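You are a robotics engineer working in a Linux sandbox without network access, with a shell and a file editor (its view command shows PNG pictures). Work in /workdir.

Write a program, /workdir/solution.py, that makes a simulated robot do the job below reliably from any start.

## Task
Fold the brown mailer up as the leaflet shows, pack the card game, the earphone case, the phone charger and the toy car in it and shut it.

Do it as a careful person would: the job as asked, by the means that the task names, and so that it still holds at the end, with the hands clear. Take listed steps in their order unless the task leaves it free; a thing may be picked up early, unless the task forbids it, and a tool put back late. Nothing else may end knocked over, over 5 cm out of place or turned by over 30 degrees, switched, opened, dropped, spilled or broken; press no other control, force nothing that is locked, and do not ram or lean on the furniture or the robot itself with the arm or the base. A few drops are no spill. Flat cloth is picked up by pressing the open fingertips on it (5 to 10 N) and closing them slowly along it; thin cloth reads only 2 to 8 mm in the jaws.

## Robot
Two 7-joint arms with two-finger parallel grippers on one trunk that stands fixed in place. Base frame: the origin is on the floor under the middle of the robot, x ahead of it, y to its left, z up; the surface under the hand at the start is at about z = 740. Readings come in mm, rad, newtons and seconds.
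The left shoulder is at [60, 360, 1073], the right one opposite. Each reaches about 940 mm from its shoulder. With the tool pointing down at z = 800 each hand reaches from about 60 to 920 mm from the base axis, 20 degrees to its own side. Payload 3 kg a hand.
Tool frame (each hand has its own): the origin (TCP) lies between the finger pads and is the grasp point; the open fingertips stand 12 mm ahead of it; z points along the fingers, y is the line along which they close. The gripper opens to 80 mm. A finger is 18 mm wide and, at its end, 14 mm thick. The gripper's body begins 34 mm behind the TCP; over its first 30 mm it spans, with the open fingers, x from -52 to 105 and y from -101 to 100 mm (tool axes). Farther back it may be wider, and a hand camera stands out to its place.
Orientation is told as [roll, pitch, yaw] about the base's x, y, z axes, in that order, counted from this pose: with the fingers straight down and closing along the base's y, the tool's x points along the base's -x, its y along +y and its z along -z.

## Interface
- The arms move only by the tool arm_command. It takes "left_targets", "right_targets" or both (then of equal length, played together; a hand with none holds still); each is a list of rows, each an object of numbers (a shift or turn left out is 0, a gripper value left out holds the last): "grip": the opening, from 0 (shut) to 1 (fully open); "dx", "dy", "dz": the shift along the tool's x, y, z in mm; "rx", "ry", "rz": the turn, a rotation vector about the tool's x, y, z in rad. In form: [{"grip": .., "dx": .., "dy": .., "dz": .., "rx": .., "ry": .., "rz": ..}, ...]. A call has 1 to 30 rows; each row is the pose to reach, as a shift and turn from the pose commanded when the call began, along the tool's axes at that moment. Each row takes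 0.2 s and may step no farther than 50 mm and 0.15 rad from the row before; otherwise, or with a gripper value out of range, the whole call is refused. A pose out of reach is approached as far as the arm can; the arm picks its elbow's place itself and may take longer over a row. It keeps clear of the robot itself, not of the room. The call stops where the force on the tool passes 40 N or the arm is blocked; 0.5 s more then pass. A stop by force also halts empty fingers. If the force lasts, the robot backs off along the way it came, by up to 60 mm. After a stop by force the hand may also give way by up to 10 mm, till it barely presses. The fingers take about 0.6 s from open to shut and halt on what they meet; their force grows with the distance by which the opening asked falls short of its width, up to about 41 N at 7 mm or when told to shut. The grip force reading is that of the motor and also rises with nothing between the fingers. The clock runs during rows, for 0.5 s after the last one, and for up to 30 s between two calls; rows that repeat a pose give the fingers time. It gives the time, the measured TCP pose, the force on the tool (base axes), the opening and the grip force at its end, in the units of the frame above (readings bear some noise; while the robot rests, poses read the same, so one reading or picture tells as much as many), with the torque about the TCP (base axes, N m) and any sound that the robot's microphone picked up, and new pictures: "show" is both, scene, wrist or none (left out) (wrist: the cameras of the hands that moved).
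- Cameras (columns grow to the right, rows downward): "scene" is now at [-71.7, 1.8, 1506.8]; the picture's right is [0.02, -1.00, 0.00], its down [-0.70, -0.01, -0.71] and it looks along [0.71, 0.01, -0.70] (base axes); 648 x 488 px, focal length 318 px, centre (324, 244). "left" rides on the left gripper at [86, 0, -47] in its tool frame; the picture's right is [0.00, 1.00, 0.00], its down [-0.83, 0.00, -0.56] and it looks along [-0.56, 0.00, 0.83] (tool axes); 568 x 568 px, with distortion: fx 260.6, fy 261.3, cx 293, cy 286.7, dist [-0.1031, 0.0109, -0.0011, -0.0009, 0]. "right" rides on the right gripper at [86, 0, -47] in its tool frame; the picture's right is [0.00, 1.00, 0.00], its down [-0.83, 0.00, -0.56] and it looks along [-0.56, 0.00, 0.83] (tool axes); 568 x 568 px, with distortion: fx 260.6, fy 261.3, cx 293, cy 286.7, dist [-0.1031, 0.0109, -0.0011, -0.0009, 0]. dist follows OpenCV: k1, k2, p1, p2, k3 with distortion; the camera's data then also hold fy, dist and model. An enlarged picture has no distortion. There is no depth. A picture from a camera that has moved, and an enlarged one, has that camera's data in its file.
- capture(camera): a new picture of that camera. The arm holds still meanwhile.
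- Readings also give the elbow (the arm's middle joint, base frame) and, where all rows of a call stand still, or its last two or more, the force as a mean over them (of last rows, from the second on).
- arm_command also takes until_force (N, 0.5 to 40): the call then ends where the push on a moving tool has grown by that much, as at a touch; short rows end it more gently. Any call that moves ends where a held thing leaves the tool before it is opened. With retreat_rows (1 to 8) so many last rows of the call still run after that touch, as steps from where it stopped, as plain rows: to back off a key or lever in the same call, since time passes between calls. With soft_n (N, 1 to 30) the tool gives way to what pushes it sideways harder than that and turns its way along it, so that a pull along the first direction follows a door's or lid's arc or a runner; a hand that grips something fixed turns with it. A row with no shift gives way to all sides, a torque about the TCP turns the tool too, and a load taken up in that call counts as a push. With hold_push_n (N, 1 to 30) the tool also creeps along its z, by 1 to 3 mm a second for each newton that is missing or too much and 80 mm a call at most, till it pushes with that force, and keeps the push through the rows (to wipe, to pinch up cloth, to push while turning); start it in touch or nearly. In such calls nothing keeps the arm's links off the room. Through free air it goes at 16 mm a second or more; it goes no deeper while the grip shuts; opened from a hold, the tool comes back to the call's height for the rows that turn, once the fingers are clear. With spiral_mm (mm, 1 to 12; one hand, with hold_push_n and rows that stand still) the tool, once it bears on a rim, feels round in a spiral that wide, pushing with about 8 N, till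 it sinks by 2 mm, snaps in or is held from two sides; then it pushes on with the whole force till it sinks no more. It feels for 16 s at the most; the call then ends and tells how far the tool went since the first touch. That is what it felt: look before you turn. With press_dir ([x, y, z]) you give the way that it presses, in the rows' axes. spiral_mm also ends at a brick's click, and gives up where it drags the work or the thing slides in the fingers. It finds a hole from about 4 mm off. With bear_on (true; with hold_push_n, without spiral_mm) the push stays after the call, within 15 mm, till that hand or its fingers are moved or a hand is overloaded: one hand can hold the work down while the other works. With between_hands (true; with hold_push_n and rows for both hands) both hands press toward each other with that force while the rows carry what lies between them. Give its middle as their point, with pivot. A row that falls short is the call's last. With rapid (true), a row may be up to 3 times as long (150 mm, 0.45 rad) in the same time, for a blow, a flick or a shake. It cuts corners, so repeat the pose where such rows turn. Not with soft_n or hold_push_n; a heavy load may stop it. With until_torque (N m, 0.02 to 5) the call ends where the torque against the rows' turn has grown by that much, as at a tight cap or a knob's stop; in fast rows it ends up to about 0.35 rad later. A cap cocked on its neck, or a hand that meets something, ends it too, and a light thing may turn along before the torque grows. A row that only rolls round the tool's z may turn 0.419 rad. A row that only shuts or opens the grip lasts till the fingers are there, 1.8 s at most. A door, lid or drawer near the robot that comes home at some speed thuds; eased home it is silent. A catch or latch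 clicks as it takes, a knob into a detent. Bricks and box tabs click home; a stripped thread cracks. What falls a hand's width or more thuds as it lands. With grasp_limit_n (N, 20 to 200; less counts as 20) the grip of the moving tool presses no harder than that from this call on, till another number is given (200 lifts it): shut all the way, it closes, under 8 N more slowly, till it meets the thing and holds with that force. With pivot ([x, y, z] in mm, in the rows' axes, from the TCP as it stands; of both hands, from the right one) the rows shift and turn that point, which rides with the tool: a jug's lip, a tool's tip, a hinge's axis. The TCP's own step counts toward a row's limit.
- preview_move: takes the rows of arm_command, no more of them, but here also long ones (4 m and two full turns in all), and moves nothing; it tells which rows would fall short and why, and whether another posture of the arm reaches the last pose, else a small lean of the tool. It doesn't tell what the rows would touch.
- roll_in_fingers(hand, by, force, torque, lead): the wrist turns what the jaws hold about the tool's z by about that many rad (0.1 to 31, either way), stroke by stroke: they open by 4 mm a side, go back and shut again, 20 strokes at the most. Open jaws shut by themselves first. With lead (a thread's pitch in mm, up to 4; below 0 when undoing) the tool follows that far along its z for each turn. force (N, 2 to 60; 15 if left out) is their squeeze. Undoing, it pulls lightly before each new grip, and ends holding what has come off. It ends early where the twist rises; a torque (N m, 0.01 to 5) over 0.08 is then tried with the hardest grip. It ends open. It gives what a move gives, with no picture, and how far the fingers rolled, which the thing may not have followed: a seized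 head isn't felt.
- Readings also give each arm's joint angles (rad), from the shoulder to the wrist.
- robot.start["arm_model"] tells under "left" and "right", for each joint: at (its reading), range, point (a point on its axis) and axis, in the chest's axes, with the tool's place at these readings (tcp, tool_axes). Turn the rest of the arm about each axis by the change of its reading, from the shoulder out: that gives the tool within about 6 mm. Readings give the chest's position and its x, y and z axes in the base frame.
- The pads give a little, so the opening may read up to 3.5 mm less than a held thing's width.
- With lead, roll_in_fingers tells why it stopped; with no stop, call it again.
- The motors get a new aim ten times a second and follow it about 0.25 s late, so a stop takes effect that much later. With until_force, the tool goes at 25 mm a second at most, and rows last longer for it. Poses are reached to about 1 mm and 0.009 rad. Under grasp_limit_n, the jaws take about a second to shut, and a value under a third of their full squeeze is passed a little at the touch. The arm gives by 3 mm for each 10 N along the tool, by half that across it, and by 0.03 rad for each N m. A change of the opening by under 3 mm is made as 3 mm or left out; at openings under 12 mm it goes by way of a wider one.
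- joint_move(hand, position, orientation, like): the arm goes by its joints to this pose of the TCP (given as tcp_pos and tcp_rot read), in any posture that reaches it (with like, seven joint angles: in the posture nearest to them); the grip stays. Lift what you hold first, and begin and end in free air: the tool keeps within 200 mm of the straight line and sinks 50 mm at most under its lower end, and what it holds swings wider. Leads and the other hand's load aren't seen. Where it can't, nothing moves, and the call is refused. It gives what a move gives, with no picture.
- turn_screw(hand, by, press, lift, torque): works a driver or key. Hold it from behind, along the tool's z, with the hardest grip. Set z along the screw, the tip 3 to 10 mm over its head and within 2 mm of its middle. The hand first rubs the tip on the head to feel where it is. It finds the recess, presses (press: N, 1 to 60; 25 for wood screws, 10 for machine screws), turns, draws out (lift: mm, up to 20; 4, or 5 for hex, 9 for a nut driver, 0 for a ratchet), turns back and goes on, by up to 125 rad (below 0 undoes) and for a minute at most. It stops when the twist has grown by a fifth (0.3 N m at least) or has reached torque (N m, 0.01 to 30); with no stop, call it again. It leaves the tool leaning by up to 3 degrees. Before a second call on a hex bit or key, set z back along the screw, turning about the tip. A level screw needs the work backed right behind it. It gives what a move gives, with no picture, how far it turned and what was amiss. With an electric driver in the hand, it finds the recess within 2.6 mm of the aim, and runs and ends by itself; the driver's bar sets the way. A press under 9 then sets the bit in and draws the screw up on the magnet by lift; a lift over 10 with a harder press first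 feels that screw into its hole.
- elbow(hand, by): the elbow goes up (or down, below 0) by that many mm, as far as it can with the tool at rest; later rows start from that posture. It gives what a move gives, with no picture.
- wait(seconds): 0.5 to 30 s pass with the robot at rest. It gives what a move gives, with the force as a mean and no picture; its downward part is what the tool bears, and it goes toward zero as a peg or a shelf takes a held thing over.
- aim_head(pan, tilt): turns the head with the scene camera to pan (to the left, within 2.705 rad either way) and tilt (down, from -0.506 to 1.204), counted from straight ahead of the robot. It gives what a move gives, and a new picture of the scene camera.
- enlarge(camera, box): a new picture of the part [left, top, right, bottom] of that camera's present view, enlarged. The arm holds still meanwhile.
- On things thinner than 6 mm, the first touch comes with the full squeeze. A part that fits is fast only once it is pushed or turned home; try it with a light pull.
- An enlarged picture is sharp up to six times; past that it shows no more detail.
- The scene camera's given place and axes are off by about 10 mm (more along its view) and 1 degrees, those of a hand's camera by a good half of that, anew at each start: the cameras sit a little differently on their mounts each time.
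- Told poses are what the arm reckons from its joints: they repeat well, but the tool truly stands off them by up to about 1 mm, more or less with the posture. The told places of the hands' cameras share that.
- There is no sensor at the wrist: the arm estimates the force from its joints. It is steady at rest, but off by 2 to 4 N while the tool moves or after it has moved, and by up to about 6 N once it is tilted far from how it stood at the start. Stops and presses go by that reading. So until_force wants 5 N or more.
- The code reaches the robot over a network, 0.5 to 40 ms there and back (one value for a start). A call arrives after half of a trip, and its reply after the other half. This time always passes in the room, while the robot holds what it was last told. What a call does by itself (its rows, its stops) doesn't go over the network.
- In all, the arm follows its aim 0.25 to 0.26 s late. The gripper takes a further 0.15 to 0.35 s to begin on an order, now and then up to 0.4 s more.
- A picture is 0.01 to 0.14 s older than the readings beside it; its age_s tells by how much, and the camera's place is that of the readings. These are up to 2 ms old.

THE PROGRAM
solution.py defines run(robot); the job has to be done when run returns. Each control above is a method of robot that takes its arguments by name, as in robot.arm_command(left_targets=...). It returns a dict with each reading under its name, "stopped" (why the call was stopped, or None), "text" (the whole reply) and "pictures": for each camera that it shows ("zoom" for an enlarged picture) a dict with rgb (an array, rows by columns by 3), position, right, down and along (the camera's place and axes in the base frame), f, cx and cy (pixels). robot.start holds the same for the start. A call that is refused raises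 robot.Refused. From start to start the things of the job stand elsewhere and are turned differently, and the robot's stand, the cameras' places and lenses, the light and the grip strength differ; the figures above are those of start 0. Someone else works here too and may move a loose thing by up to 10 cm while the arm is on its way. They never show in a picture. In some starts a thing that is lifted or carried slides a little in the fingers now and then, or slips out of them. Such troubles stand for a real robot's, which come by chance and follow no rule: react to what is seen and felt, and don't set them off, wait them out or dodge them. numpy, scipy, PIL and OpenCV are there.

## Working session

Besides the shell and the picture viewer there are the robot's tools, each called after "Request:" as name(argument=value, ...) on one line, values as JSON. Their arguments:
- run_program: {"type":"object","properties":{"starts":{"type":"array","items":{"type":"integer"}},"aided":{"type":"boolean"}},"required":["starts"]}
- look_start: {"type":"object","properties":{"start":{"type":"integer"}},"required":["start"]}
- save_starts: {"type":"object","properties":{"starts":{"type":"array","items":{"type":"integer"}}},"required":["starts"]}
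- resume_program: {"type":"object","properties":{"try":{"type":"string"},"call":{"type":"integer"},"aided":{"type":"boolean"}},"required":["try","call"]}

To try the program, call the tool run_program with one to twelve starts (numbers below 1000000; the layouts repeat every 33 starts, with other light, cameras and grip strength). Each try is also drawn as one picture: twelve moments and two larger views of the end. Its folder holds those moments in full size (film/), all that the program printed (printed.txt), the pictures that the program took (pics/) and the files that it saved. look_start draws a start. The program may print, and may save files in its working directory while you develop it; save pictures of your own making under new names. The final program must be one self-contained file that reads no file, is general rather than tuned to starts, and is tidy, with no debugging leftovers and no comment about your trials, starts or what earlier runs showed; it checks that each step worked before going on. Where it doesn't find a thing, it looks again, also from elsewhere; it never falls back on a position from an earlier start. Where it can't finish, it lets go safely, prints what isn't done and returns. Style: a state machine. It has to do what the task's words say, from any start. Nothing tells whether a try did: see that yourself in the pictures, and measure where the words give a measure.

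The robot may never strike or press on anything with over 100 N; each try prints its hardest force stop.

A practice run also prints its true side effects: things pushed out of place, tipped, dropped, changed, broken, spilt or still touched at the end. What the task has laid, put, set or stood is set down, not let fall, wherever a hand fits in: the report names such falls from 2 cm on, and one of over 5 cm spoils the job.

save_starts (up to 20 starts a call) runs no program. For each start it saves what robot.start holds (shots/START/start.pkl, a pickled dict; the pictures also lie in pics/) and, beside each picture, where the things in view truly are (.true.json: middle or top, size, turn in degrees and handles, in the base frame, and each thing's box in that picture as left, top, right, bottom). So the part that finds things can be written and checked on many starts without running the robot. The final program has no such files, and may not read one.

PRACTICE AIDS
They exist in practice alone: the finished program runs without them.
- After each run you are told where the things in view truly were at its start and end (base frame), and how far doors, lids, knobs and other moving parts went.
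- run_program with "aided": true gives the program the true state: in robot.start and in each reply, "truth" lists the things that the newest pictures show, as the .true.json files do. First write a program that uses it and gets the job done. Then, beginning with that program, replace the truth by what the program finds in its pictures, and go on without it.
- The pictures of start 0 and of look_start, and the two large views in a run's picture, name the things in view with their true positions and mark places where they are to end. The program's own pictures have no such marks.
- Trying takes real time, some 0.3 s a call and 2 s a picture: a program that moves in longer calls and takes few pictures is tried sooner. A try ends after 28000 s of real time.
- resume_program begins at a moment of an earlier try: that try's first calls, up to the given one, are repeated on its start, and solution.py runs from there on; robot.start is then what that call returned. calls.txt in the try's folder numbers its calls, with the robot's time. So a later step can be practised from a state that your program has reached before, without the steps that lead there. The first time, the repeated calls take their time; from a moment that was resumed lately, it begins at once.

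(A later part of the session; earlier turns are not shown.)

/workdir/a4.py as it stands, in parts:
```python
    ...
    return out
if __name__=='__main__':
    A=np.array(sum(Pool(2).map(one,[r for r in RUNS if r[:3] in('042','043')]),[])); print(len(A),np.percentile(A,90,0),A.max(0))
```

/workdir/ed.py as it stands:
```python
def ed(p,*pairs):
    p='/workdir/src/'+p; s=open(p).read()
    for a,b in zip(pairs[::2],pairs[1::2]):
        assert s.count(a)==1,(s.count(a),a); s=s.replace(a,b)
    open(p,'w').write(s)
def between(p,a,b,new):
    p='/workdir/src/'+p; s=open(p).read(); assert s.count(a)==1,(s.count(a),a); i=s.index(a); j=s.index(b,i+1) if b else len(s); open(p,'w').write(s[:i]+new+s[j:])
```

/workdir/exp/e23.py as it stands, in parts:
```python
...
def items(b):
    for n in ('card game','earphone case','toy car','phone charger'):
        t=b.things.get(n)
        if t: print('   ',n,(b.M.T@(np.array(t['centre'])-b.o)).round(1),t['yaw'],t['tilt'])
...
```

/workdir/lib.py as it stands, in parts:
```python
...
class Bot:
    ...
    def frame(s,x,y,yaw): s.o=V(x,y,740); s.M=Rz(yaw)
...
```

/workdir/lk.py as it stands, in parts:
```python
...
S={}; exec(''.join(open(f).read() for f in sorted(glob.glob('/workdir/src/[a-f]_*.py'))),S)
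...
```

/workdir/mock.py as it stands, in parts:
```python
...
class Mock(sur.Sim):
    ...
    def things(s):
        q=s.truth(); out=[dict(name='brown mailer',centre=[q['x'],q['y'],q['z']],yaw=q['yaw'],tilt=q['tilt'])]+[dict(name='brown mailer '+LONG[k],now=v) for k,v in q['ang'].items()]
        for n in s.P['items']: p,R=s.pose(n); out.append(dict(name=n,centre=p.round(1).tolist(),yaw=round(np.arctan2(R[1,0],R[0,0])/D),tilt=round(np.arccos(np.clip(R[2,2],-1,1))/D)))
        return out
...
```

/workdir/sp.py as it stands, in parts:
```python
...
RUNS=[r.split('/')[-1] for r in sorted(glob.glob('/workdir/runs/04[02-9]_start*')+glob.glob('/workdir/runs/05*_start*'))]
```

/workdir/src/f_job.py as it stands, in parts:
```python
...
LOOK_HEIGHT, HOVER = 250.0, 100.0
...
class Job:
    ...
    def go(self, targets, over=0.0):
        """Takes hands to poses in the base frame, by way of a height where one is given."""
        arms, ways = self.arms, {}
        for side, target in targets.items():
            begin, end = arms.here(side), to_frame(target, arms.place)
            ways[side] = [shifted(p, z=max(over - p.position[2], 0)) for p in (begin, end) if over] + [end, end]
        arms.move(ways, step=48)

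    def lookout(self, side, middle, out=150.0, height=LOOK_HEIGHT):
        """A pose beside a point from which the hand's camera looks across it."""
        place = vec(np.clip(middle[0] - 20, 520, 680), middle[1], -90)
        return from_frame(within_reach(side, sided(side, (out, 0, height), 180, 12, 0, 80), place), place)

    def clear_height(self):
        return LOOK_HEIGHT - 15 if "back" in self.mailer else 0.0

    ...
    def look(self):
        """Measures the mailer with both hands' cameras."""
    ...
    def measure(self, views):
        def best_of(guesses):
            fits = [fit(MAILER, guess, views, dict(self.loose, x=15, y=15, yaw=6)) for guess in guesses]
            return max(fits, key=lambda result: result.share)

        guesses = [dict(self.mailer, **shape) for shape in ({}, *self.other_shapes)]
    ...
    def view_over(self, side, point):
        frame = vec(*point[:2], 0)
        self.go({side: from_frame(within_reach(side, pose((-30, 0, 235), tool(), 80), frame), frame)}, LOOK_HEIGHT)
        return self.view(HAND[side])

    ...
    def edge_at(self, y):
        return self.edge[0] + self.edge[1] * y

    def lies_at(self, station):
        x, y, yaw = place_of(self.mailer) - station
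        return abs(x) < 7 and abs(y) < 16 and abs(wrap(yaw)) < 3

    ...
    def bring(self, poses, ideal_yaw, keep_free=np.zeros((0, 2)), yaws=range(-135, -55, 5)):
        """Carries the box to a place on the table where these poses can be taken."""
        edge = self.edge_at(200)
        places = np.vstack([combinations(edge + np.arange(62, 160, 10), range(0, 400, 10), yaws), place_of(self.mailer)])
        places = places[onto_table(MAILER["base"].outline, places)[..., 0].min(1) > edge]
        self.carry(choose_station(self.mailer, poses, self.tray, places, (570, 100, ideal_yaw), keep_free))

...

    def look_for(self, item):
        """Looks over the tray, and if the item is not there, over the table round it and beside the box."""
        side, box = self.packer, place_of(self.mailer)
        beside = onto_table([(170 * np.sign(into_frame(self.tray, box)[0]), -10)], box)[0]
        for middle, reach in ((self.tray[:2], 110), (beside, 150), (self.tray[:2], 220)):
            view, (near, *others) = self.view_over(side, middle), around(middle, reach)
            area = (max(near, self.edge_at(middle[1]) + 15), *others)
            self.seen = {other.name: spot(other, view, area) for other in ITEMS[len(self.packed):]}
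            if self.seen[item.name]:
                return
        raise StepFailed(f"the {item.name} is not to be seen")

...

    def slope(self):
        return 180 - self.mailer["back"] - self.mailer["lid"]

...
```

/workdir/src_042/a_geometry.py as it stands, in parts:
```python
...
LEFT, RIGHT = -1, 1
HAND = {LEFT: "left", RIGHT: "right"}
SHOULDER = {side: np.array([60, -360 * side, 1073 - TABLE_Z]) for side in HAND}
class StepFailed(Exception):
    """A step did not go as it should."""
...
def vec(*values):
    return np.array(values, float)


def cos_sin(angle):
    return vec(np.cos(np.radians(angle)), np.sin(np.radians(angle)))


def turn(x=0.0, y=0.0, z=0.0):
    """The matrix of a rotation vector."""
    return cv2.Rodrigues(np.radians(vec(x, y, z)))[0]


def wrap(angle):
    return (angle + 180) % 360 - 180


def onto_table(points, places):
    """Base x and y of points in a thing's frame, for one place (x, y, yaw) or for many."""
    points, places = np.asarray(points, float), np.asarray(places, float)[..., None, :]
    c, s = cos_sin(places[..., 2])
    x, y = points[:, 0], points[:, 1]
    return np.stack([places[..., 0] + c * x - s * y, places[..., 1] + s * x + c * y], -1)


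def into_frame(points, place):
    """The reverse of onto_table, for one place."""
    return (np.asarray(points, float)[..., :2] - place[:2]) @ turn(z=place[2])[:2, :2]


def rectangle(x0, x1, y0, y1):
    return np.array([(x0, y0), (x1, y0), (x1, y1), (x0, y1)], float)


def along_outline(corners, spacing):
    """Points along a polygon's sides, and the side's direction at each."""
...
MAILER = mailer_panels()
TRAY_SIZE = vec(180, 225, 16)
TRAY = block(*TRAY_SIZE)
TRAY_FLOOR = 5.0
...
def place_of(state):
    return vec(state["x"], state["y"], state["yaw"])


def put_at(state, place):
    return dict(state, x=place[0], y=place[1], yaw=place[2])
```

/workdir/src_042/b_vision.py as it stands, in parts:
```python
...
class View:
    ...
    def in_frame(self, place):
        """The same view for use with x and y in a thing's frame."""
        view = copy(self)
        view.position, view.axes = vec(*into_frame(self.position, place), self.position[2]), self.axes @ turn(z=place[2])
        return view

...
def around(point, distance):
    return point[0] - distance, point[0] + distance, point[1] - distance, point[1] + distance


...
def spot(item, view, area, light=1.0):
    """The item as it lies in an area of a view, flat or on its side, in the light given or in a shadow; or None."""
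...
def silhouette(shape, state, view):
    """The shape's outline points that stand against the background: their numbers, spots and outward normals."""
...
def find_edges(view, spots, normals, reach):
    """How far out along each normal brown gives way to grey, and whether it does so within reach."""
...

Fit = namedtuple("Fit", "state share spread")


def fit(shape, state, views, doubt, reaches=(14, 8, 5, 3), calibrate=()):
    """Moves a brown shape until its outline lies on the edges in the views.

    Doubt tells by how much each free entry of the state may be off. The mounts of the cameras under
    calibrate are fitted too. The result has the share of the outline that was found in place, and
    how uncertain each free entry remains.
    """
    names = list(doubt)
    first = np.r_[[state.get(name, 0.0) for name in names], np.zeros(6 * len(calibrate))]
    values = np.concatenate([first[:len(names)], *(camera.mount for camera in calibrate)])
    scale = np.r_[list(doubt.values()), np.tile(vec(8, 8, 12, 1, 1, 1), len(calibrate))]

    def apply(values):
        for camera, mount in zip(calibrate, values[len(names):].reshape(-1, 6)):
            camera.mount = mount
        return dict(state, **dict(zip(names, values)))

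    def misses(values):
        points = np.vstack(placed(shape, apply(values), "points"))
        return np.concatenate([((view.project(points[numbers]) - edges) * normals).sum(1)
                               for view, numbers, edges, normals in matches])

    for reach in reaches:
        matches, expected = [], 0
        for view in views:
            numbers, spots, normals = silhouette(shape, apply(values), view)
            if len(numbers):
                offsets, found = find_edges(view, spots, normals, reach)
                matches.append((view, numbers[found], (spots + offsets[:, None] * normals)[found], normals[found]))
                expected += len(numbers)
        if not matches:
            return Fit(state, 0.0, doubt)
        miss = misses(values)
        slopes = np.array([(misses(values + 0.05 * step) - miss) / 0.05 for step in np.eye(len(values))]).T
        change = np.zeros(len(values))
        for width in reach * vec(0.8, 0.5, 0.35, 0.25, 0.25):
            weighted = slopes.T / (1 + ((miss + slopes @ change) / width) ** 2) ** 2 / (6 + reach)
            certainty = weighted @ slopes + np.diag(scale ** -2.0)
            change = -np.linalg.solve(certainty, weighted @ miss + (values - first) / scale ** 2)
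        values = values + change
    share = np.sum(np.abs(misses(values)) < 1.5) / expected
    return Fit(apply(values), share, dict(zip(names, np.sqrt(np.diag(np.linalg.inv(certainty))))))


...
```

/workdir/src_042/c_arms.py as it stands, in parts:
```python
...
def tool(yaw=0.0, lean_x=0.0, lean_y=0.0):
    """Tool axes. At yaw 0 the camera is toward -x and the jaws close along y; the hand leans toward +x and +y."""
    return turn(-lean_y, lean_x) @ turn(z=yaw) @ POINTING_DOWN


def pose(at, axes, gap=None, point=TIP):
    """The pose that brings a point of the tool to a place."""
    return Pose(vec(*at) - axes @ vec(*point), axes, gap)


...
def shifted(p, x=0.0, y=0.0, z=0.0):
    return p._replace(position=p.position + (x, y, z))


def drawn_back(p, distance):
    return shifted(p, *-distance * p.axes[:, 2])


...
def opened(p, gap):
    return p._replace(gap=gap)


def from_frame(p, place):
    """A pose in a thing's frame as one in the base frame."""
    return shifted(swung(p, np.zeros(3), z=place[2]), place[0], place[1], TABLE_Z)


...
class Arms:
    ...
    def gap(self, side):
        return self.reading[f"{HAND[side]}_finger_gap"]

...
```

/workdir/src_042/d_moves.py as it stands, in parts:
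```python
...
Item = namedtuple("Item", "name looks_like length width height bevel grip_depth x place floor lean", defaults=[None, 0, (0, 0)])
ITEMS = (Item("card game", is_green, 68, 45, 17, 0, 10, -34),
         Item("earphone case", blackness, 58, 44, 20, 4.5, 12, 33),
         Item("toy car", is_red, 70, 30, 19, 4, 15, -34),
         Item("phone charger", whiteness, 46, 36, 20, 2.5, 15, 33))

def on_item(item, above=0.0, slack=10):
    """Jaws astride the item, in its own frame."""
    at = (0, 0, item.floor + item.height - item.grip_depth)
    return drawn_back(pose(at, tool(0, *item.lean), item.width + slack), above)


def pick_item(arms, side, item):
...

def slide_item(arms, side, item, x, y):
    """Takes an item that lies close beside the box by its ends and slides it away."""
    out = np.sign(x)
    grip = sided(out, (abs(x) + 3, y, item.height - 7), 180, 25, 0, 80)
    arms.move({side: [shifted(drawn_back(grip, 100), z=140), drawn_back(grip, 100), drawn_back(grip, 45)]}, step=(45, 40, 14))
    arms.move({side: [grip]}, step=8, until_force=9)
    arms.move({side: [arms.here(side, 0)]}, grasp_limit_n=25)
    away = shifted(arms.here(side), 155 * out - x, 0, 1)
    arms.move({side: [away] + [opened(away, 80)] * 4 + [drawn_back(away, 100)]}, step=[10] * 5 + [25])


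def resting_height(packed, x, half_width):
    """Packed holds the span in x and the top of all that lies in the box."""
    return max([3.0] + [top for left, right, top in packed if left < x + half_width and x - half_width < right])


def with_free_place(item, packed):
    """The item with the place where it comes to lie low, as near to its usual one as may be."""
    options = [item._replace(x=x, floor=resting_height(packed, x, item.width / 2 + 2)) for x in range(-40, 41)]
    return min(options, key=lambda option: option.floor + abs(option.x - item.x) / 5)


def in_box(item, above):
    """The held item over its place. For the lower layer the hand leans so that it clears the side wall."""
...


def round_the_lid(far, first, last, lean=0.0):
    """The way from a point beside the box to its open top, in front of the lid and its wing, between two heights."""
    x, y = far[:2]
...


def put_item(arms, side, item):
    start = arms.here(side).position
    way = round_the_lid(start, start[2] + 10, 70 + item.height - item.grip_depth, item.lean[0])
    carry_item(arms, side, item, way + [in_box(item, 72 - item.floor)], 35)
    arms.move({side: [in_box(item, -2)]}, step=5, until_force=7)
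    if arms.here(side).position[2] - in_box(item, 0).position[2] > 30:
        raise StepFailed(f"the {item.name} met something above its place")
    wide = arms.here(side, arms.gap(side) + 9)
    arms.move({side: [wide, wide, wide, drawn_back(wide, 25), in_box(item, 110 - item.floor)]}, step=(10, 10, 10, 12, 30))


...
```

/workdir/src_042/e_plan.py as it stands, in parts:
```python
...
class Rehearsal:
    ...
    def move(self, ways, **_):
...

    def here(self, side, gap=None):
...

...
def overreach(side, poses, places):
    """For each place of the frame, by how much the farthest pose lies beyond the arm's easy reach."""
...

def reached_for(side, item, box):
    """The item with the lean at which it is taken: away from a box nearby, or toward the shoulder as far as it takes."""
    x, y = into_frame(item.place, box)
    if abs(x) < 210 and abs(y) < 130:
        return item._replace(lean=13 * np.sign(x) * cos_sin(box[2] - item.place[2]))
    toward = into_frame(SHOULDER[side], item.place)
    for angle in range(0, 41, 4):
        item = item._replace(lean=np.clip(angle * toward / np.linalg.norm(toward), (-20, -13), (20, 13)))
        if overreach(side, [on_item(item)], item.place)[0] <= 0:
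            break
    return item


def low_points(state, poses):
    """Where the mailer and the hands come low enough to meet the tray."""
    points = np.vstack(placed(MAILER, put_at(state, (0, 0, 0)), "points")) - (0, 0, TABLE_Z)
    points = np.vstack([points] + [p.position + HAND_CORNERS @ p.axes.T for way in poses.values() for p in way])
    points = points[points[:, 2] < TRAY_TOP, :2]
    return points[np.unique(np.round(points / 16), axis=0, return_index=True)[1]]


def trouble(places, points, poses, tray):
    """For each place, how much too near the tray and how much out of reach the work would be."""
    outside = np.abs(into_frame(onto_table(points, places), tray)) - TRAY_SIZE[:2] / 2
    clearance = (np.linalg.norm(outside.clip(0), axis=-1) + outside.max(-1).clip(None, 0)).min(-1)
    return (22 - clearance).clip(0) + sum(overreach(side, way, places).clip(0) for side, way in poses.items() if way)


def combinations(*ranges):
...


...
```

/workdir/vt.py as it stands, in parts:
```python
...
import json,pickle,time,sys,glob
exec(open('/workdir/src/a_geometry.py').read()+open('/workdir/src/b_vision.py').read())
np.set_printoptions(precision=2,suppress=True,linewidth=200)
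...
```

```bash
cd /workdir; cp -r src src_043
python - <<'E'
from ed import *
# ---- B
ed('b_vision.py','''Fit = namedtuple("Fit", "state share spread")
''','''def share_in_place(shape, state, views):
    """The share of the shape's outline that lies on an edge in the views."""
    hits = []
    for view in views:
        _, spots, normals = silhouette(shape, state, view)
        if len(spots):
            offsets, found = find_edges(view, spots, normals, 3)
            hits.extend(found & (np.abs(offsets) < 1.5))
    return sum(hits) / max(len(hits), 1)


Fit = namedtuple("Fit", "state share spread")
''','''    calibrate are fitted too. The result has the share of the outline that was found in place, and
    how uncertain each free entry remains.
''','''    calibrate are fitted too. The result's spread tells how uncertain each free entry remains.
''','matches, expected = [], 0','matches = []','''                expected += len(numbers)
''','','''    share = np.sum(np.abs(misses(values)) < 1.5) / expected
    return Fit(apply(values), share, dict(zip(names, np.sqrt(np.diag(np.linalg.inv(certainty))))))
''','''    state = apply(values)
    return Fit(state, share_in_place(shape, state, views), dict(zip(names, np.sqrt(np.diag(np.linalg.inv(certainty))))))
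''')
ed('f_job.py','''        def best_of(guesses):
            fits = [fit(MAILER, guess, views, dict(self.loose, x=15, y=15, yaw=6)) for guess in guesses]
            return max(fits, key=lambda result: result.share)
''','''        """Fits the mailer to the views. Another shape or place than the expected one has to fit clearly better."""
        def best_of(guesses):
            first, *others = [fit(MAILER, guess, views, dict(self.loose, x=15, y=15, yaw=6)) for guess in guesses]
            return max([first] + [other for other in others if other.share > first.share + 0.04], key=lambda result: result.share)
''')
# ---- order, slide, put
ed('d_moves.py','''         Item("toy car", is_red, 70, 30, 19, 4, 15, -34),
         Item("phone charger", whiteness, 46, 36, 20, 2.5, 15, 33))''','''         Item("phone charger", whiteness, 46, 36, 20, 2.5, 15, 33),
         Item("toy car", is_red, 70, 30, 19, 4, 15, -34))''',
'''def put_item(arms, side, item):
''','''def put_item(arms, side, item):
    """Sets the held item down in the box. Tells whether it stayed between the fingers until then."""
''','''    wide = arms.here(side, arms.gap(side) + 9)
    arms.move({side: [wide, wide, wide, drawn_back(wide, 25), in_box(item, 110 - item.floor)]}, step=(10, 10, 10, 12, 30))
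''','''    held, wide = arms.gap(side) > 12, arms.here(side, arms.gap(side) + 9)
    arms.move({side: [wide, wide, wide, drawn_back(wide, 25), in_box(item, 110 - item.floor)]}, step=(10, 10, 10, 12, 30))
    return held
''')
between('d_moves.py','def slide_item(','def resting_height(','''def slide_item(arms, side, item, axes, shift):
    """Presses the lowest edge of the shut fingers on the item's top and slides it, in its own frame."""
    edge = np.clip(-100 * axes[2, :2], -1, 1) * (9, 14)
    top = pose((*4 * shift / np.linalg.norm(shift), item.floor + item.height), axes, 0, (*edge, 12))
    arms.move({side: [shifted(drawn_back(top, 100), z=120), drawn_back(top, 100), drawn_back(top, 30)]}, step=(45, 40, 14))
    arms.move({side: [drawn_back(top, -3)]}, step=5, until_force=6)
    touch = arms.here(side, 0)
    arms.move({side: [touch] + [shifted(touch, *shift)] * 2}, step=4, hold_push_n=5)
    arms.move({side: [drawn_back(arms.here(side), distance) for distance in (10, 100)]}, step=(8, 30))


''')
ed('a_geometry.py','''def rectangle(''','''def distance_outside(points, place, size):
    """How far points lie outside a rectangle of this place and size. Inside it the distance is below 0."""
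    outside = np.abs(into_frame(points, place)) - np.divide(size[:2], 2)
    return np.linalg.norm(outside.clip(0), axis=-1) + outside.max(-1).clip(None, 0)


def rectangle(''')
ed('e_plan.py','''    outside = np.abs(into_frame(onto_table(points, places), tray)) - TRAY_SIZE[:2] / 2
    clearance = (np.linalg.norm(outside.clip(0), axis=-1) + outside.max(-1).clip(None, 0)).min(-1)
''','''    clearance = distance_outside(onto_table(points, places), tray, TRAY_SIZE).min(-1)
''')
between('e_plan.py','def reached_for(','def low_points(','''def beside_box(item, box):
    """The side of the box on which the item lies, or 0 if it is not near."""
    x, y = into_frame(item.place, box)
    return np.sign(x) * (abs(x) < 210 and abs(y) < 130)


def reached_for(side, item, tray, box):
    """The item as the hand comes to it, leaning away from a box nearby, or toward its shoulder as far as it takes."""
    place = item.place + (0, 0, 180 * (into_frame(SHOULDER[side], item.place)[0] > 0))
    item = item._replace(place=place, floor=TRAY_FLOOR * (distance_outside(place, tray, TRAY_SIZE) < 0))
    if beside_box(item, box):
        return item._replace(lean=13 * beside_box(item, box) * cos_sin(box[2] - place[2]))
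    toward = into_frame(SHOULDER[side], place)
    for angle in range(0, 41, 4):
        item = item._replace(lean=np.clip(angle * toward / np.linalg.norm(toward), (-20, -13), (20, 13)))
        if overreach(side, [on_item(item)], place)[0] <= 0:
            break
    return item


def slide_for_room(item, others, tray, box):
    """Which item to slide, and by what shift, so that the fingers have room beside the first. The shift may be nil."""
    def outline(place, length, width):
        return onto_table(along_outline(rectangle(-length, length, -width, width) / 2, 4)[0], place)

    def room(points, things):
        """The distance to the tray's rim, to the box and to each of the things."""
        return np.min([np.abs(distance_outside(points, tray, TRAY_SIZE - 5)) - 2.5, distance_outside(points, box, (218, 140))]
                      + [distance_outside(points, thing.place, (thing.length, thing.width)) for thing in things], -1)

    fingers = outline(item.place, 18, item.width + 38)
    at_first = room(fingers, others)
    if at_first.min() > 0:
        return item, vec(0, 0)
    shifts = combinations(range(-48, 49, 4), range(-48, 49, 4))[:, None]
    options = []
    for number, thing in enumerate([item] + others):
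        body, rest = outline(thing.place, thing.length, thing.width), [each for each in [item] + others if each is not thing]
        on_the_way = room(body + np.multiply.outer((0.3, 0.6, 1), shifts), rest)
        pushing = (np.minimum(room(body, rest), 2)[:, None, None] - on_the_way).clip(0).sum((0, 1))
        if thing is item:
            gained = room(fingers + shifts, others)
        else:
            gained = np.repeat(at_first[:, None], len(shifts), 1)
            gained[number + 1] = room(fingers - shifts, [thing])[2]
        cost = (4 - gained).clip(0).sum(0) + pushing + np.linalg.norm(shifts[:, 0], axis=1) / 8
        options.append((cost.min(), thing, shifts[cost.argmin(), 0]))
    return min(options, key=lambda option: option[0])[1:]


''')
between('f_job.py','    def look_for(','    def slope(','''    def look_over(self, middle, reach):
        """Notes where the tray and the items that are still to be packed lie round a point."""
        view, (near, *others) = self.view_over(self.packer, middle), around(middle, reach)
        tray = fit(TRAY, put_at({}, self.tray), [view], dict(x=15, y=15, yaw=6))
        if tray.share > 0.7:
            self.tray = place_of(tray.state)
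        area = (max(near, self.edge_at(middle[1]) + 15), *others)
        self.seen = {item.name: found for item in ITEMS[len(self.packed):] if (found := spot(item, view, area))}

    def look_for(self, item):
        """Looks over the tray, and if the item is not there, beside the box and over the table round the tray."""
        box = place_of(self.mailer)
        beside = onto_table([(170 * np.sign(into_frame(self.tray, box)[0]), -10)], box)[0]
        for middle, reach in ((self.tray, 110), (beside, 150), (self.tray, 220)):
            self.look_over(middle, reach)
            if item.name in self.seen:
                return
        raise StepFailed(f"the {item.name} is not to be seen")

    def make_room(self, item):
        """Slides the item or a neighbour if the fingers have no room beside it, and tells whether it did."""
        side, box = self.packer, place_of(self.mailer)
        thing, shift = slide_for_room(item, list(self.seen.values()), self.tray, box)
        if shift.any():
            thing, out = reached_for(side, thing, self.tray, box), beside_box(thing, box)
            axes = turn(z=box[2] - thing.place[2]) @ tool(90 + 90 * out, 25 * out) if out else tool(0, *thing.lean)
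            self.arms.place, self.seen = thing.place, {}
            slide_item(self.arms, side, thing, axes, into_frame(shift, vec(0, 0, thing.place[2])))
        return shift.any()

    def take(self, item):
        """Hovers over the item until a picture shows it right under the fingers, picks it up and returns it as held."""
        arms, side = self.arms, self.packer
        for attempt in range(8):
            if item.name not in self.seen:
                self.look_for(item)
            item = reached_for(side, self.seen.pop(item.name), self.tray, place_of(self.mailer))
            if attempt < 4 and self.make_room(item):
                continue
            self.go({side: from_frame(on_item(item, HOVER), item.place)})
            found = spot(item, self.view(HAND[side]), around(item.place, 70))
            if not found:
                continue
            twist = wrap(2 * (found.place[2] - item.place[2])) / 2
            if np.linalg.norm(found.place[:2] - item.place[:2]) < 10 and abs(twist) < 20:
                arms.place, self.disturbed = vec(*found.place[:2], item.place[2] + twist), True
                pick_item(arms, side, found)
                return found
            self.seen[item.name] = found
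        raise StepFailed(f"the {item.name} does not stay in sight")

    def look_into_box(self, item):
        """With the hand above the box: the item as it lies in the box's frame, or None."""
        views = [self.view(HAND[self.packer]), self.view(HAND[-self.packer])]
        self.measure(views)
        return spot(item, views[0].in_frame(place_of(self.mailer)), (-74, 74, -30, 30), light=0.6)

    def fallen_in(self, item):
        """After a mishap: the item as it lies in the box, if it is there and no longer in the tray."""
        self.look_over(self.tray, 110)
        if item.name in self.seen:
            return None
        self.go({self.packer: from_frame(opened(in_box(item, 110 - item.floor), 60), place_of(self.mailer))}, LOOK_HEIGHT)
        return self.look_into_box(item)

    def put_in(self, item):
        """Takes the item to the box and returns it as it is seen to lie there, or else as it was felt to be set down."""
        item = with_free_place(self.take(item), self.packed)
        box = self.arms.place = place_of(self.mailer)
        set_down = put_item(self.arms, self.packer, item)
        found = self.look_into_box(item)
        if not found and not (set_down and self.lies_at(box)):
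            raise StepFailed(f"the {item.name} is not to be seen in the box")
        return found or item._replace(place=vec(item.x, 0, 90))

    def pack(self):
        """Puts the next item in the box, unless it has already fallen in."""
        arms, item = self.arms, with_free_place(ITEMS[len(self.packed)], self.packed)
        if not self.packed and not self.disturbed:
            self.packer = LEFT if self.tray[1] > -45 else RIGHT
            behind_lid = combinations(np.linspace(-170, 170, 7), np.linspace(-100, 400, 9))
            self.bring({self.packer: [in_box(with_free_place(each, []), 20) for each in ITEMS]}, -92, behind_lid, range(-115, -30, 5))
        side = self.packer
        self.go({-side: self.lookout(LEFT, self.middle(), 240) if side == RIGHT else self.lookout(RIGHT, self.tray, 380)},
                self.clear_height())
        item = (self.disturbed and self.fallen_in(item)) or self.put_in(item)
        x, half = item.place[0], np.abs(cos_sin(item.place[2])) @ (item.length, item.width) / 2
        self.packed.append((x - half, x + half, resting_height(self.packed, x, half - 3) + item.height))
        self.disturbed = False
        if len(self.packed) == len(ITEMS):
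            arms.move({side: [arms.here(side)]}, grasp_limit_n=200)
            self.look()
            return "wings"
        following = self.seen.get(ITEMS[len(self.packed)].name)
        way = round_the_lid(into_frame(following.place if following else self.tray, arms.place), 125, 125)
        arms.move({side: way[:0:-1]}, step=48)
        return "pack"

''')
E
python mk.py; OMP_NUM_THREADS=1 python ev.py
```

```text
1760 lines Sun Jan  3 14:54:57 2027
455 looks 0 bad; rms [0.73 0.6  0.35 1.45 1.22 1.21]
```

```bash
cd /workdir; cat > c3.py <<'E'
import numpy as np,time,collections
from multiprocessing import Pool
from sp import *
globals().update({k:v for k,v in S.items() if not k.startswith('__')})
IT={i.name:i for i in ITEMS}
def one(run):
    G=collections.OrderedDict(); out=[]
    for s in spots(run):
        if not s['inbox']: G.setdefault(s['n'],[]).append(s)
    for n,g in G.items():
        if len(g)<2 or g[0]['box'] is None: continue
        F=fit(TRAY,put_at({},g[0]['tray']),[g[0]['view']()],dict(x=15,y=15,yaw=6)); tray=place_of(F.state) if F.share>0.7 else g[0]['tray']
        its=[IT[s['name']]._replace(place=s['found']) for s in g if s['found'] is not None]
        its.sort(key=lambda i:list(IT).index(i.name))
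        res=[slide_for_room(it,its[k+1:],tray,g[0]['box']) for k,it in enumerate(its)]
        out.append((run,n,round(F.share,2),(place_of(F.state)-g[0]['tray']).round(1),[(it.name[:3],t.name[:3],sh) for it,(t,sh) in zip(its,res) if sh.any()]))
    return out
if __name__=='__main__':
    for r in sum(Pool(2).map(one,[r for r in RUNS if r[:3] in('042','043')]),[]): print(*r)
E
OMP_NUM_THREADS=1 python c3.py | cut -c1-170
```

```text
042_start0 131 0.98 [-8.   1.4 -1.1] [('car', 'car', array([-4.,  4.]))]
042_start10 141 0.98 [-3.6  4.6 -1. ] [('ear', 'ear', array([-4.,  4.])), ('pho', 'pho', array([-8.,  0.]))]
042_start11 121 0.98 [-3.9 -4.5  2.1] [('car', 'car', array([-4., -4.]))]
042_start12 148 0.98 [-6.1 -0.4  1.5] [('pho', 'pho', array([0., 4.]))]
042_start13 138 0.98 [ 0.7  1.2 -0.3] [('ear', 'ear', array([-4.,  4.])), ('pho', 'pho', array([0., 8.]))]
042_start14 140 0.99 [-5.7  5.6 -0.9] [('car', 'car', array([-4.,  4.]))]
042_start14 175 0.98 [-5.6  5.  -0.9] []
042_start16 138 1.0 [ 1.4  4.8 -1.4] [('car', 'car', array([-4., -4.]))]
042_start16 175 1.0 [ 1.2  4.5 -1.5] []
042_start16 211 1.0 [ 1.   4.7 -1.4] [('toy', 'toy', array([  4., -24.]))]
042_start3 130 0.99 [ 1.2  0.7 -1.6] [('pho', 'pho', array([-4., -4.]))]
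042_start3 178 0.99 [ 1.5  0.9 -1.6] [('pho', 'pho', array([-8.,  0.]))]
042_start4 132 0.98 [-3.4  0.9  0.1] [('pho', 'pho', array([-8.,  4.]))]
042_start5 149 1.0 [ 0.6  0.7 -0.6] []
042_start6 119 0.99 [ 1.7 -2.3  2.7] []
042_start7 114 0.21 [  3.5 -14.1  -3.6] [('pho', 'pho', array([-24., -36.])), ('toy', 'toy', array([-12.,  -4.]))]
042_start7 116 0.35 [12.4 -8.  -3.9] [('ear', 'ear', array([  0., -36.]))]
042_start7 136 0.23 [ 10.8 -14.5  -3.4] [('pho', 'pho', array([-20., -36.])), ('toy', 'toy', array([-8.,  0.]))]
042_start7 138 0.39 [ 9.9 -8.2 -3.8] [('ear', 'ear', array([  0., -36.]))]
042_start7 144 0.22 [  3.  -15.2  -3.6] [('toy', 'toy', array([-8., -4.]))]
042_start7 146 0.37 [10.  -8.  -3.8] [('ear', 'ear', array([  0., -36.]))]
042_start7 152 0.22 [ 10.5 -15.1  -3.4] [('pho', 'pho', array([-16., -44.])), ('toy', 'toy', array([-8., -4.]))]
042_start7 154 0.4 [11.2 -7.8 -3.1] [('ear', 'ear', array([  0., -36.]))]
042_start7 160 0.21 [ 10.7 -14.7  -3.6] [('toy', 'toy', array([-8., -4.]))]
042_start7 162 0.35 [10.  -7.9 -3.7] [('ear', 'ear', array([  0., -36.]))]
042_start7 168 0.2 [ 10.9 -14.8  -3.6] [('toy', 'toy', array([-8.,  0.]))]
042_start7 170 0.37 [10.6 -8.2 -3.4] [('ear', 'ear', array([  0., -36.]))]
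042_start7 187 0.22 [ 10.9 -14.5  -3.6] [('pho', 'pho', array([-20., -36.])), ('toy', 'toy', array([-8., -4.]))]
042_start7 189 0.38 [10.6 -8.2 -3.4] [('ear', 'ear', array([  0., -36.]))]
042_start7 195 0.22 [ 10.6 -14.4  -3.5] [('toy', 'toy', array([-8.,  0.]))]
042_start7 197 0.36 [10.3 -8.4 -3.5] [('ear', 'ear', array([  0., -36.]))]
042_start7 203 0.21 [  2.5 -15.   -3.5] [('toy', 'toy', array([-12.,   0.]))]
042_start7 205 0.36 [ 9.8 -8.4 -3.4] [('ear', 'ear', array([  0., -36.]))]
042_start7 211 0.22 [ 10.5 -14.7  -3.5] [('toy', 'toy', array([-8.,  0.]))]
042_start7 213 0.35 [ 9.8 -8.2 -3.8] [('ear', 'ear', array([  0., -36.]))]
042_start7 219 0.22 [ 10.6 -14.8  -3.6] [('pho', 'pho', array([-16., -36.])), ('toy', 'toy', array([-12.,   0.]))]
042_start7 221 0.41 [10.6 -8.5 -3.3] [('ear', 'ear', array([  0., -36.]))]
042_start7 227 0.23 [ 10.7 -14.5  -3.6] [('toy', 'toy', array([-8.,  0.]))]
042_start7 229 0.35 [ 9.8 -8.1 -3.8] [('ear', 'ear', array([  0., -36.]))]
042_start7 246 0.2 [  3.3 -14.5  -3.6] [('toy', 'toy', array([-8., -4.]))]
042_start7 248 0.39 [ 9.8 -7.9 -3.7] [('ear', 'ear', array([  0., -36.]))]
042_start7 254 0.2 [  9.5 -14.4  -4.1] [('toy', 'toy', array([-8.,  0.]))]
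042_start7 256 0.37 [10.1 -7.9 -3.6] [('ear', 'ear', array([  0., -36.]))]
042_start7 262 0.22 [ 10.2 -14.5  -3.5] [('toy', 'toy', array([-8.,  0.]))]
042_start7 264 0.38 [10.2 -7.9 -3.6] [('ear', 'ear', array([  0., -36.]))]
042_start7 270 0.2 [  2.8 -14.2  -3.7] [('pho', 'pho', array([-4.,  8.])), ('toy', 'toy', array([-8.,  0.]))]
042_start7 272 0.36 [ 9.2 -8.  -3.8] [('ear', 'ear', array([  0., -36.]))]
042_start7 278 0.22 [  1.2 -14.9  -3.4] [('toy', 'toy', array([20.,  0.]))]
042_start7 280 0.37 [10.1 -8.  -3.7] [('ear', 'ear', array([  0., -36.]))]
042_start7 286 0.21 [  2.  -15.   -3.6] [('toy', 'toy', array([-8.,  0.]))]
042_start7 288 0.38 [ 9.4 -7.7 -3.7] [('ear', 'ear', array([  0., -36.]))]
042_start7 305 0.2 [  3.4 -14.5  -3.6] [('toy', 'toy', array([-8., -4.]))]
042_start7 307 0.41 [11.  -8.2 -3.3] [('ear', 'ear', array([  0., -36.]))]
042_start7 313 0.21 [  2.7 -14.7  -3.5] [('toy', 'toy', array([-8., -4.]))]
042_start7 315 0.35 [ 9.9 -8.  -3.9] [('ear', 'ear', array([  0., -36.]))]
042_start7 321 0.25 [ 11.1 -14.5  -3.6] [('toy', 'toy', array([-8.,  0.]))]
042_start7 323 0.38 [10.9 -8.2 -3.1] [('ear', 'ear', array([  0., -36.]))]
042_start7 329 0.22 [  1.6 -14.9  -3.6] [('toy', 'toy', array([-8.,  0.]))]
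042_start7 331 0.36 [10.3 -8.4 -3.7] [('ear', 'ear', array([  0., -36.]))]
042_start7 337 0.22 [ 10.6 -15.3  -3.5] [('toy', 'toy', array([-8., -4.]))]
042_start7 339 0.38 [10.  -8.5 -3.5] [('ear', 'ear', array([  0., -36.]))]
042_start7 345 0.23 [ 10.6 -14.7  -3.6] [('toy', 'toy', array([-8.,  0.]))]
042_start7 347 0.37 [10.3 -8.1 -3.6] [('ear', 'ear', array([  0., -36.]))]
042_start7 364 0.2 [  2.8 -14.7  -3.5] [('toy', 'toy', array([-12.,   0.]))]
042_start7 368 0.23 [  1.7 -14.4  -3.6] [('toy', 'toy', array([-8.,  0.]))]
042_start7 370 0.35 [10.2 -8.1 -3.6] [('ear', 'ear', array([  0., -36.]))]
042_start7 376 0.22 [  1.8 -14.5  -3.6] [('toy', 'toy', array([-8.,  0.]))]
042_start7 378 0.37 [10.6 -7.8 -3.4] [('ear', 'ear', array([  0., -40.]))]
042_start7 384 0.22 [ 10.7 -15.1  -3.5] [('toy', 'toy', array([-12.,   0.]))]
042_start7 386 0.37 [10.5 -8.  -3.5] [('ear', 'ear', array([  0., -36.]))]
042_start7 392 0.24 [ 11.3 -14.9  -3.6] [('toy', 'toy', array([-8.,  0.]))]
042_start7 394 0.37 [ 9.9 -7.9 -3.6] [('ear', 'ear', array([  0., -36.]))]
042_start7 400 0.22 [ 10.2 -14.9  -3.6] [('toy', 'toy', array([-8.,  0.]))]
043_start15 137 0.97 [0.3 0.  0. ] []
043_start17 140 1.0 [-0.2 -0.2 -0. ] [('ear', 'ear', array([-4., -4.])), ('pho', 'pho', array([-8.,  0.]))]
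043_start17 169 0.96 [-0.3 -0.2 -0. ] [('ear', 'ear', array([-4.,  0.])), ('pho', 'pho', array([-8.,  0.]))]
043_start17 171 0.81 [ 3.2 -3.3  0.1] []
043_start17 173 0.96 [-0.3 -0.4  0. ] [('ear', 'ear', array([-4., -4.])), ('pho', 'pho', array([-12.,   0.]))]
043_start17 209 1.0 [ 0.  -0.1 -0. ] [('ear', 'ear', array([-4., -4.])), ('pho', 'pho', array([-8.,  0.]))]
043_start18 145 0.99 [ 0.  -0.1 -0. ] [('ear', 'ear', array([-4., -4.])), ('pho', 'pho', array([-4., -4.]))]
043_start18 180 0.99 [ 0.3 -0.2 -0. ] [('pho', 'pho', array([-8.,  0.]))]
043_start19 149 1.0 [-0.3  0.1  0. ] []
043_start34 155 0.98 [0.  0.1 0. ] [('pho', 'pho', array([0., 8.]))]
043_start35 149 0.96 [ 0.1 -0.   0. ] [('car', 'car', array([-4., -4.]))]
043_start35 199 0.98 [-0.   0.1  0. ] []
043_start40 149 0.99 [-2.8 -0.9 -0.2] []
043_start41 138 0.98 [-0.1  0.1  0. ] [('pho', 'pho', array([ 0., -8.]))]
043_start42 139 0.99 [-0.1  0.1  0. ] []
043_start42 180 0.99 [-0.2  0.2  0. ] []
043_start42 182 1.0 [3.6 0.5 0.1] []
043_start42 184 0.99 [-0.1  0.2  0. ] []
043_start42 190 0.99 [-0.2  0.3 -0. ] []
043_start42 192 1.0 [3.8 0.6 0.2] []
043_start42 194 0.99 [-0.3  0.1 -0. ] []
043_start42 200 0.99 [ 0.   0.3 -0. ] []
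043_start42 202 1.0 [3.8 0.7 0.1] [('pho', 'pho', array([  0., -24.]))]
043_start42 204 0.99 [-0.3  0.2 -0. ] []
043_start42 219 0.99 [0.3 0.4 0. ] []
043_start42 221 0.98 [4.5 0.4 0.1] []
043_start42 223 0.99 [-0.1  0.2 -0. ] []
043_start42 238 0.99 [ 0.1 -0.   0. ] []
043_start42 240 0.98 [4.2 0.7 0.2] []
043_start42 242 0.99 [-0.2  0.4  0.1] []
043_start42 257 0.99 [ 0.   0.3 -0. ] []
043_start42 259 0.98 [4.4 0.6 0.1] []
043_start42 261 0.99 [0.1 0.2 0. ] []
043_start43 141 1.0 [ 0.1  0.4 -0.1] [('ear', 'ear', array([-8.,  0.])), ('pho', 'pho', array([-8.,  0.]))]
043_start49 145 1.0 [ 0.5  1.  -0. ] [('car', 'car', array([-4., -4.]))]
043_start7 137 0.99 [-0.7  2.2 -0.1] [('car', 'car', array([-12.,   0.]))]
043_start7 158 0.98 [-0.8  2.3 -0.1] [('car', 'car', array([-12.,   0.]))]
043_start7 179 1.0 [-0.9  1.7 -0.1] [('car', 'car', array([-12.,   0.]))]
043_start7 200 0.99 [-0.6  1.8 -0.1] [('car', 'car', array([-8.,  0.]))]
043_start7 223 0.98 [-0.6  2.5 -0.1] []
```

```bash
cd /workdir; cat > c4.py <<'E'
import numpy as np,time,collections
from lk import S
globals().update({k:v for k,v in S.items() if not k.startswith('__')})
rng=np.random.default_rng(0); tray=vec(0,0,0); box=vec(-20,290,-90)
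P={'card game':(40,52,85),'earphone case':(-40,50,86),'phone charger':(-43,-46,80),'toy car':(40,-50,96)}
def body(t): return onto_table(along_outline(rectangle(-t.length,t.length,-t.width,t.width)/2,3)[0],t.place)
def gap(a,others): return min([distance_outside(body(a),o.place,(o.length,o.width)).min() for o in others]+[99])
C=collections.Counter(); T=[]; worst=[]
for trial in range(400):
    k=rng.integers(0,4); its=[i._replace(place=vec(*P[i.name])) for i in ITEMS[k:]]; j=rng.integers(len(its)); drop=trial%4==0
    if drop: j=0
    for _ in range(1000):
        m=its[j]._replace(place=its[j].place+(vec(*rng.uniform(-100,100,2),0) if not drop else vec(rng.uniform(-60,60),rng.uniform(0,130),rng.uniform(-40,40))))
        if gap(m,its[:j]+its[j+1:])>(6 if not drop else 0) and (drop and distance_outside(body(m),box,(187,113)).min()>0 or distance_outside(body(m),tray,TRAY_SIZE).max()<-7): break
    its[j]=m
    for n in range(6):
        t=time.process_time(); thing,sh=slide_for_room(its[0],its[1:],tray,box); T.append(time.process_time()-t)
        if not sh.any(): break
        i=[x.name for x in its].index(thing.name); g0=gap(its[i],its[:i]+its[i+1:]); its[i]=thing._replace(place=thing.place+(*sh,0)); g=gap(its[i],its[:i]+its[i+1:])
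        if g<min(g0,0)-.5: worst.append(round(g,1))
    f=its[0]._replace(length=18,width=its[0].width+38)
    ok=min(gap(f,its[1:]),np.abs(distance_outside(body(f),tray,TRAY_SIZE-5)).min()-2.5)>0
    C['drop' if drop else 'move',n,ok]+=1
print(sorted(C.items()),max(T),worst)
E
OMP_NUM_THREADS=1 python c4.py
```

```text
[(('drop', 0, np.False_), 1), (('drop', 0, np.True_), 49), (('drop', 1, np.True_), 50), (('move', 0, np.False_), 1), (('move', 0, np.True_), 242), (('move', 1, np.True_), 57)] 0.2496245020000014 []
```

```bash
cd /workdir; python - <<'E'
from ed import *
ed('e_plan.py','/ 2, 4)[0], place)','/ 2, 2)[0], place)','np.abs(distance_outside(points, tray, TRAY_SIZE - 5)) - 2.5','np.abs(distance_outside(points, tray, TRAY_SIZE)) - 1','axis=1) / 8','axis=1) / 20')
E
sed -i 's/np.abs(distance_outside(body(f),tray,TRAY_SIZE-5)).min()-2.5)>0/np.abs(distance_outside(body(f),tray,TRAY_SIZE)).min()-.5)>0/' c4.py
OMP_NUM_THREADS=1 python c3.py | grep -v 042_start7 | grep array | cut -c1-170;  OMP_NUM_THREADS=1 python c4.py
```

```text
042_start16 211 1.0 [ 1.   4.7 -1.4] [('toy', 'toy', array([  4., -20.]))]
043_start17 173 0.96 [-0.3 -0.4  0. ] [('pho', 'pho', array([-8.,  0.]))]
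043_start42 202 1.0 [3.8 0.7 0.1] [('pho', 'pho', array([  0., -24.]))]
043_start7 137 0.99 [-0.7  2.2 -0.1] [('car', 'ear', array([-8., -8.]))]
043_start7 158 0.98 [-0.8  2.3 -0.1] [('car', 'ear', array([-4., -8.]))]
043_start7 179 1.0 [-0.9  1.7 -0.1] [('car', 'ear', array([-4., -8.]))]
043_start7 200 0.99 [-0.6  1.8 -0.1] [('car', 'car', array([-8.,  0.]))]
043_start7 223 0.98 [-0.6  2.5 -0.1] [('car', 'ear', array([ 4., -4.]))]
[(('drop', 0, np.False_), 1), (('drop', 0, np.True_), 52), (('drop', 1, np.False_), 1), (('drop', 1, np.True_), 46), (('move', 0, np.True_), 248), (('move', 1, np.True_), 52)] 0.431517994 []
```

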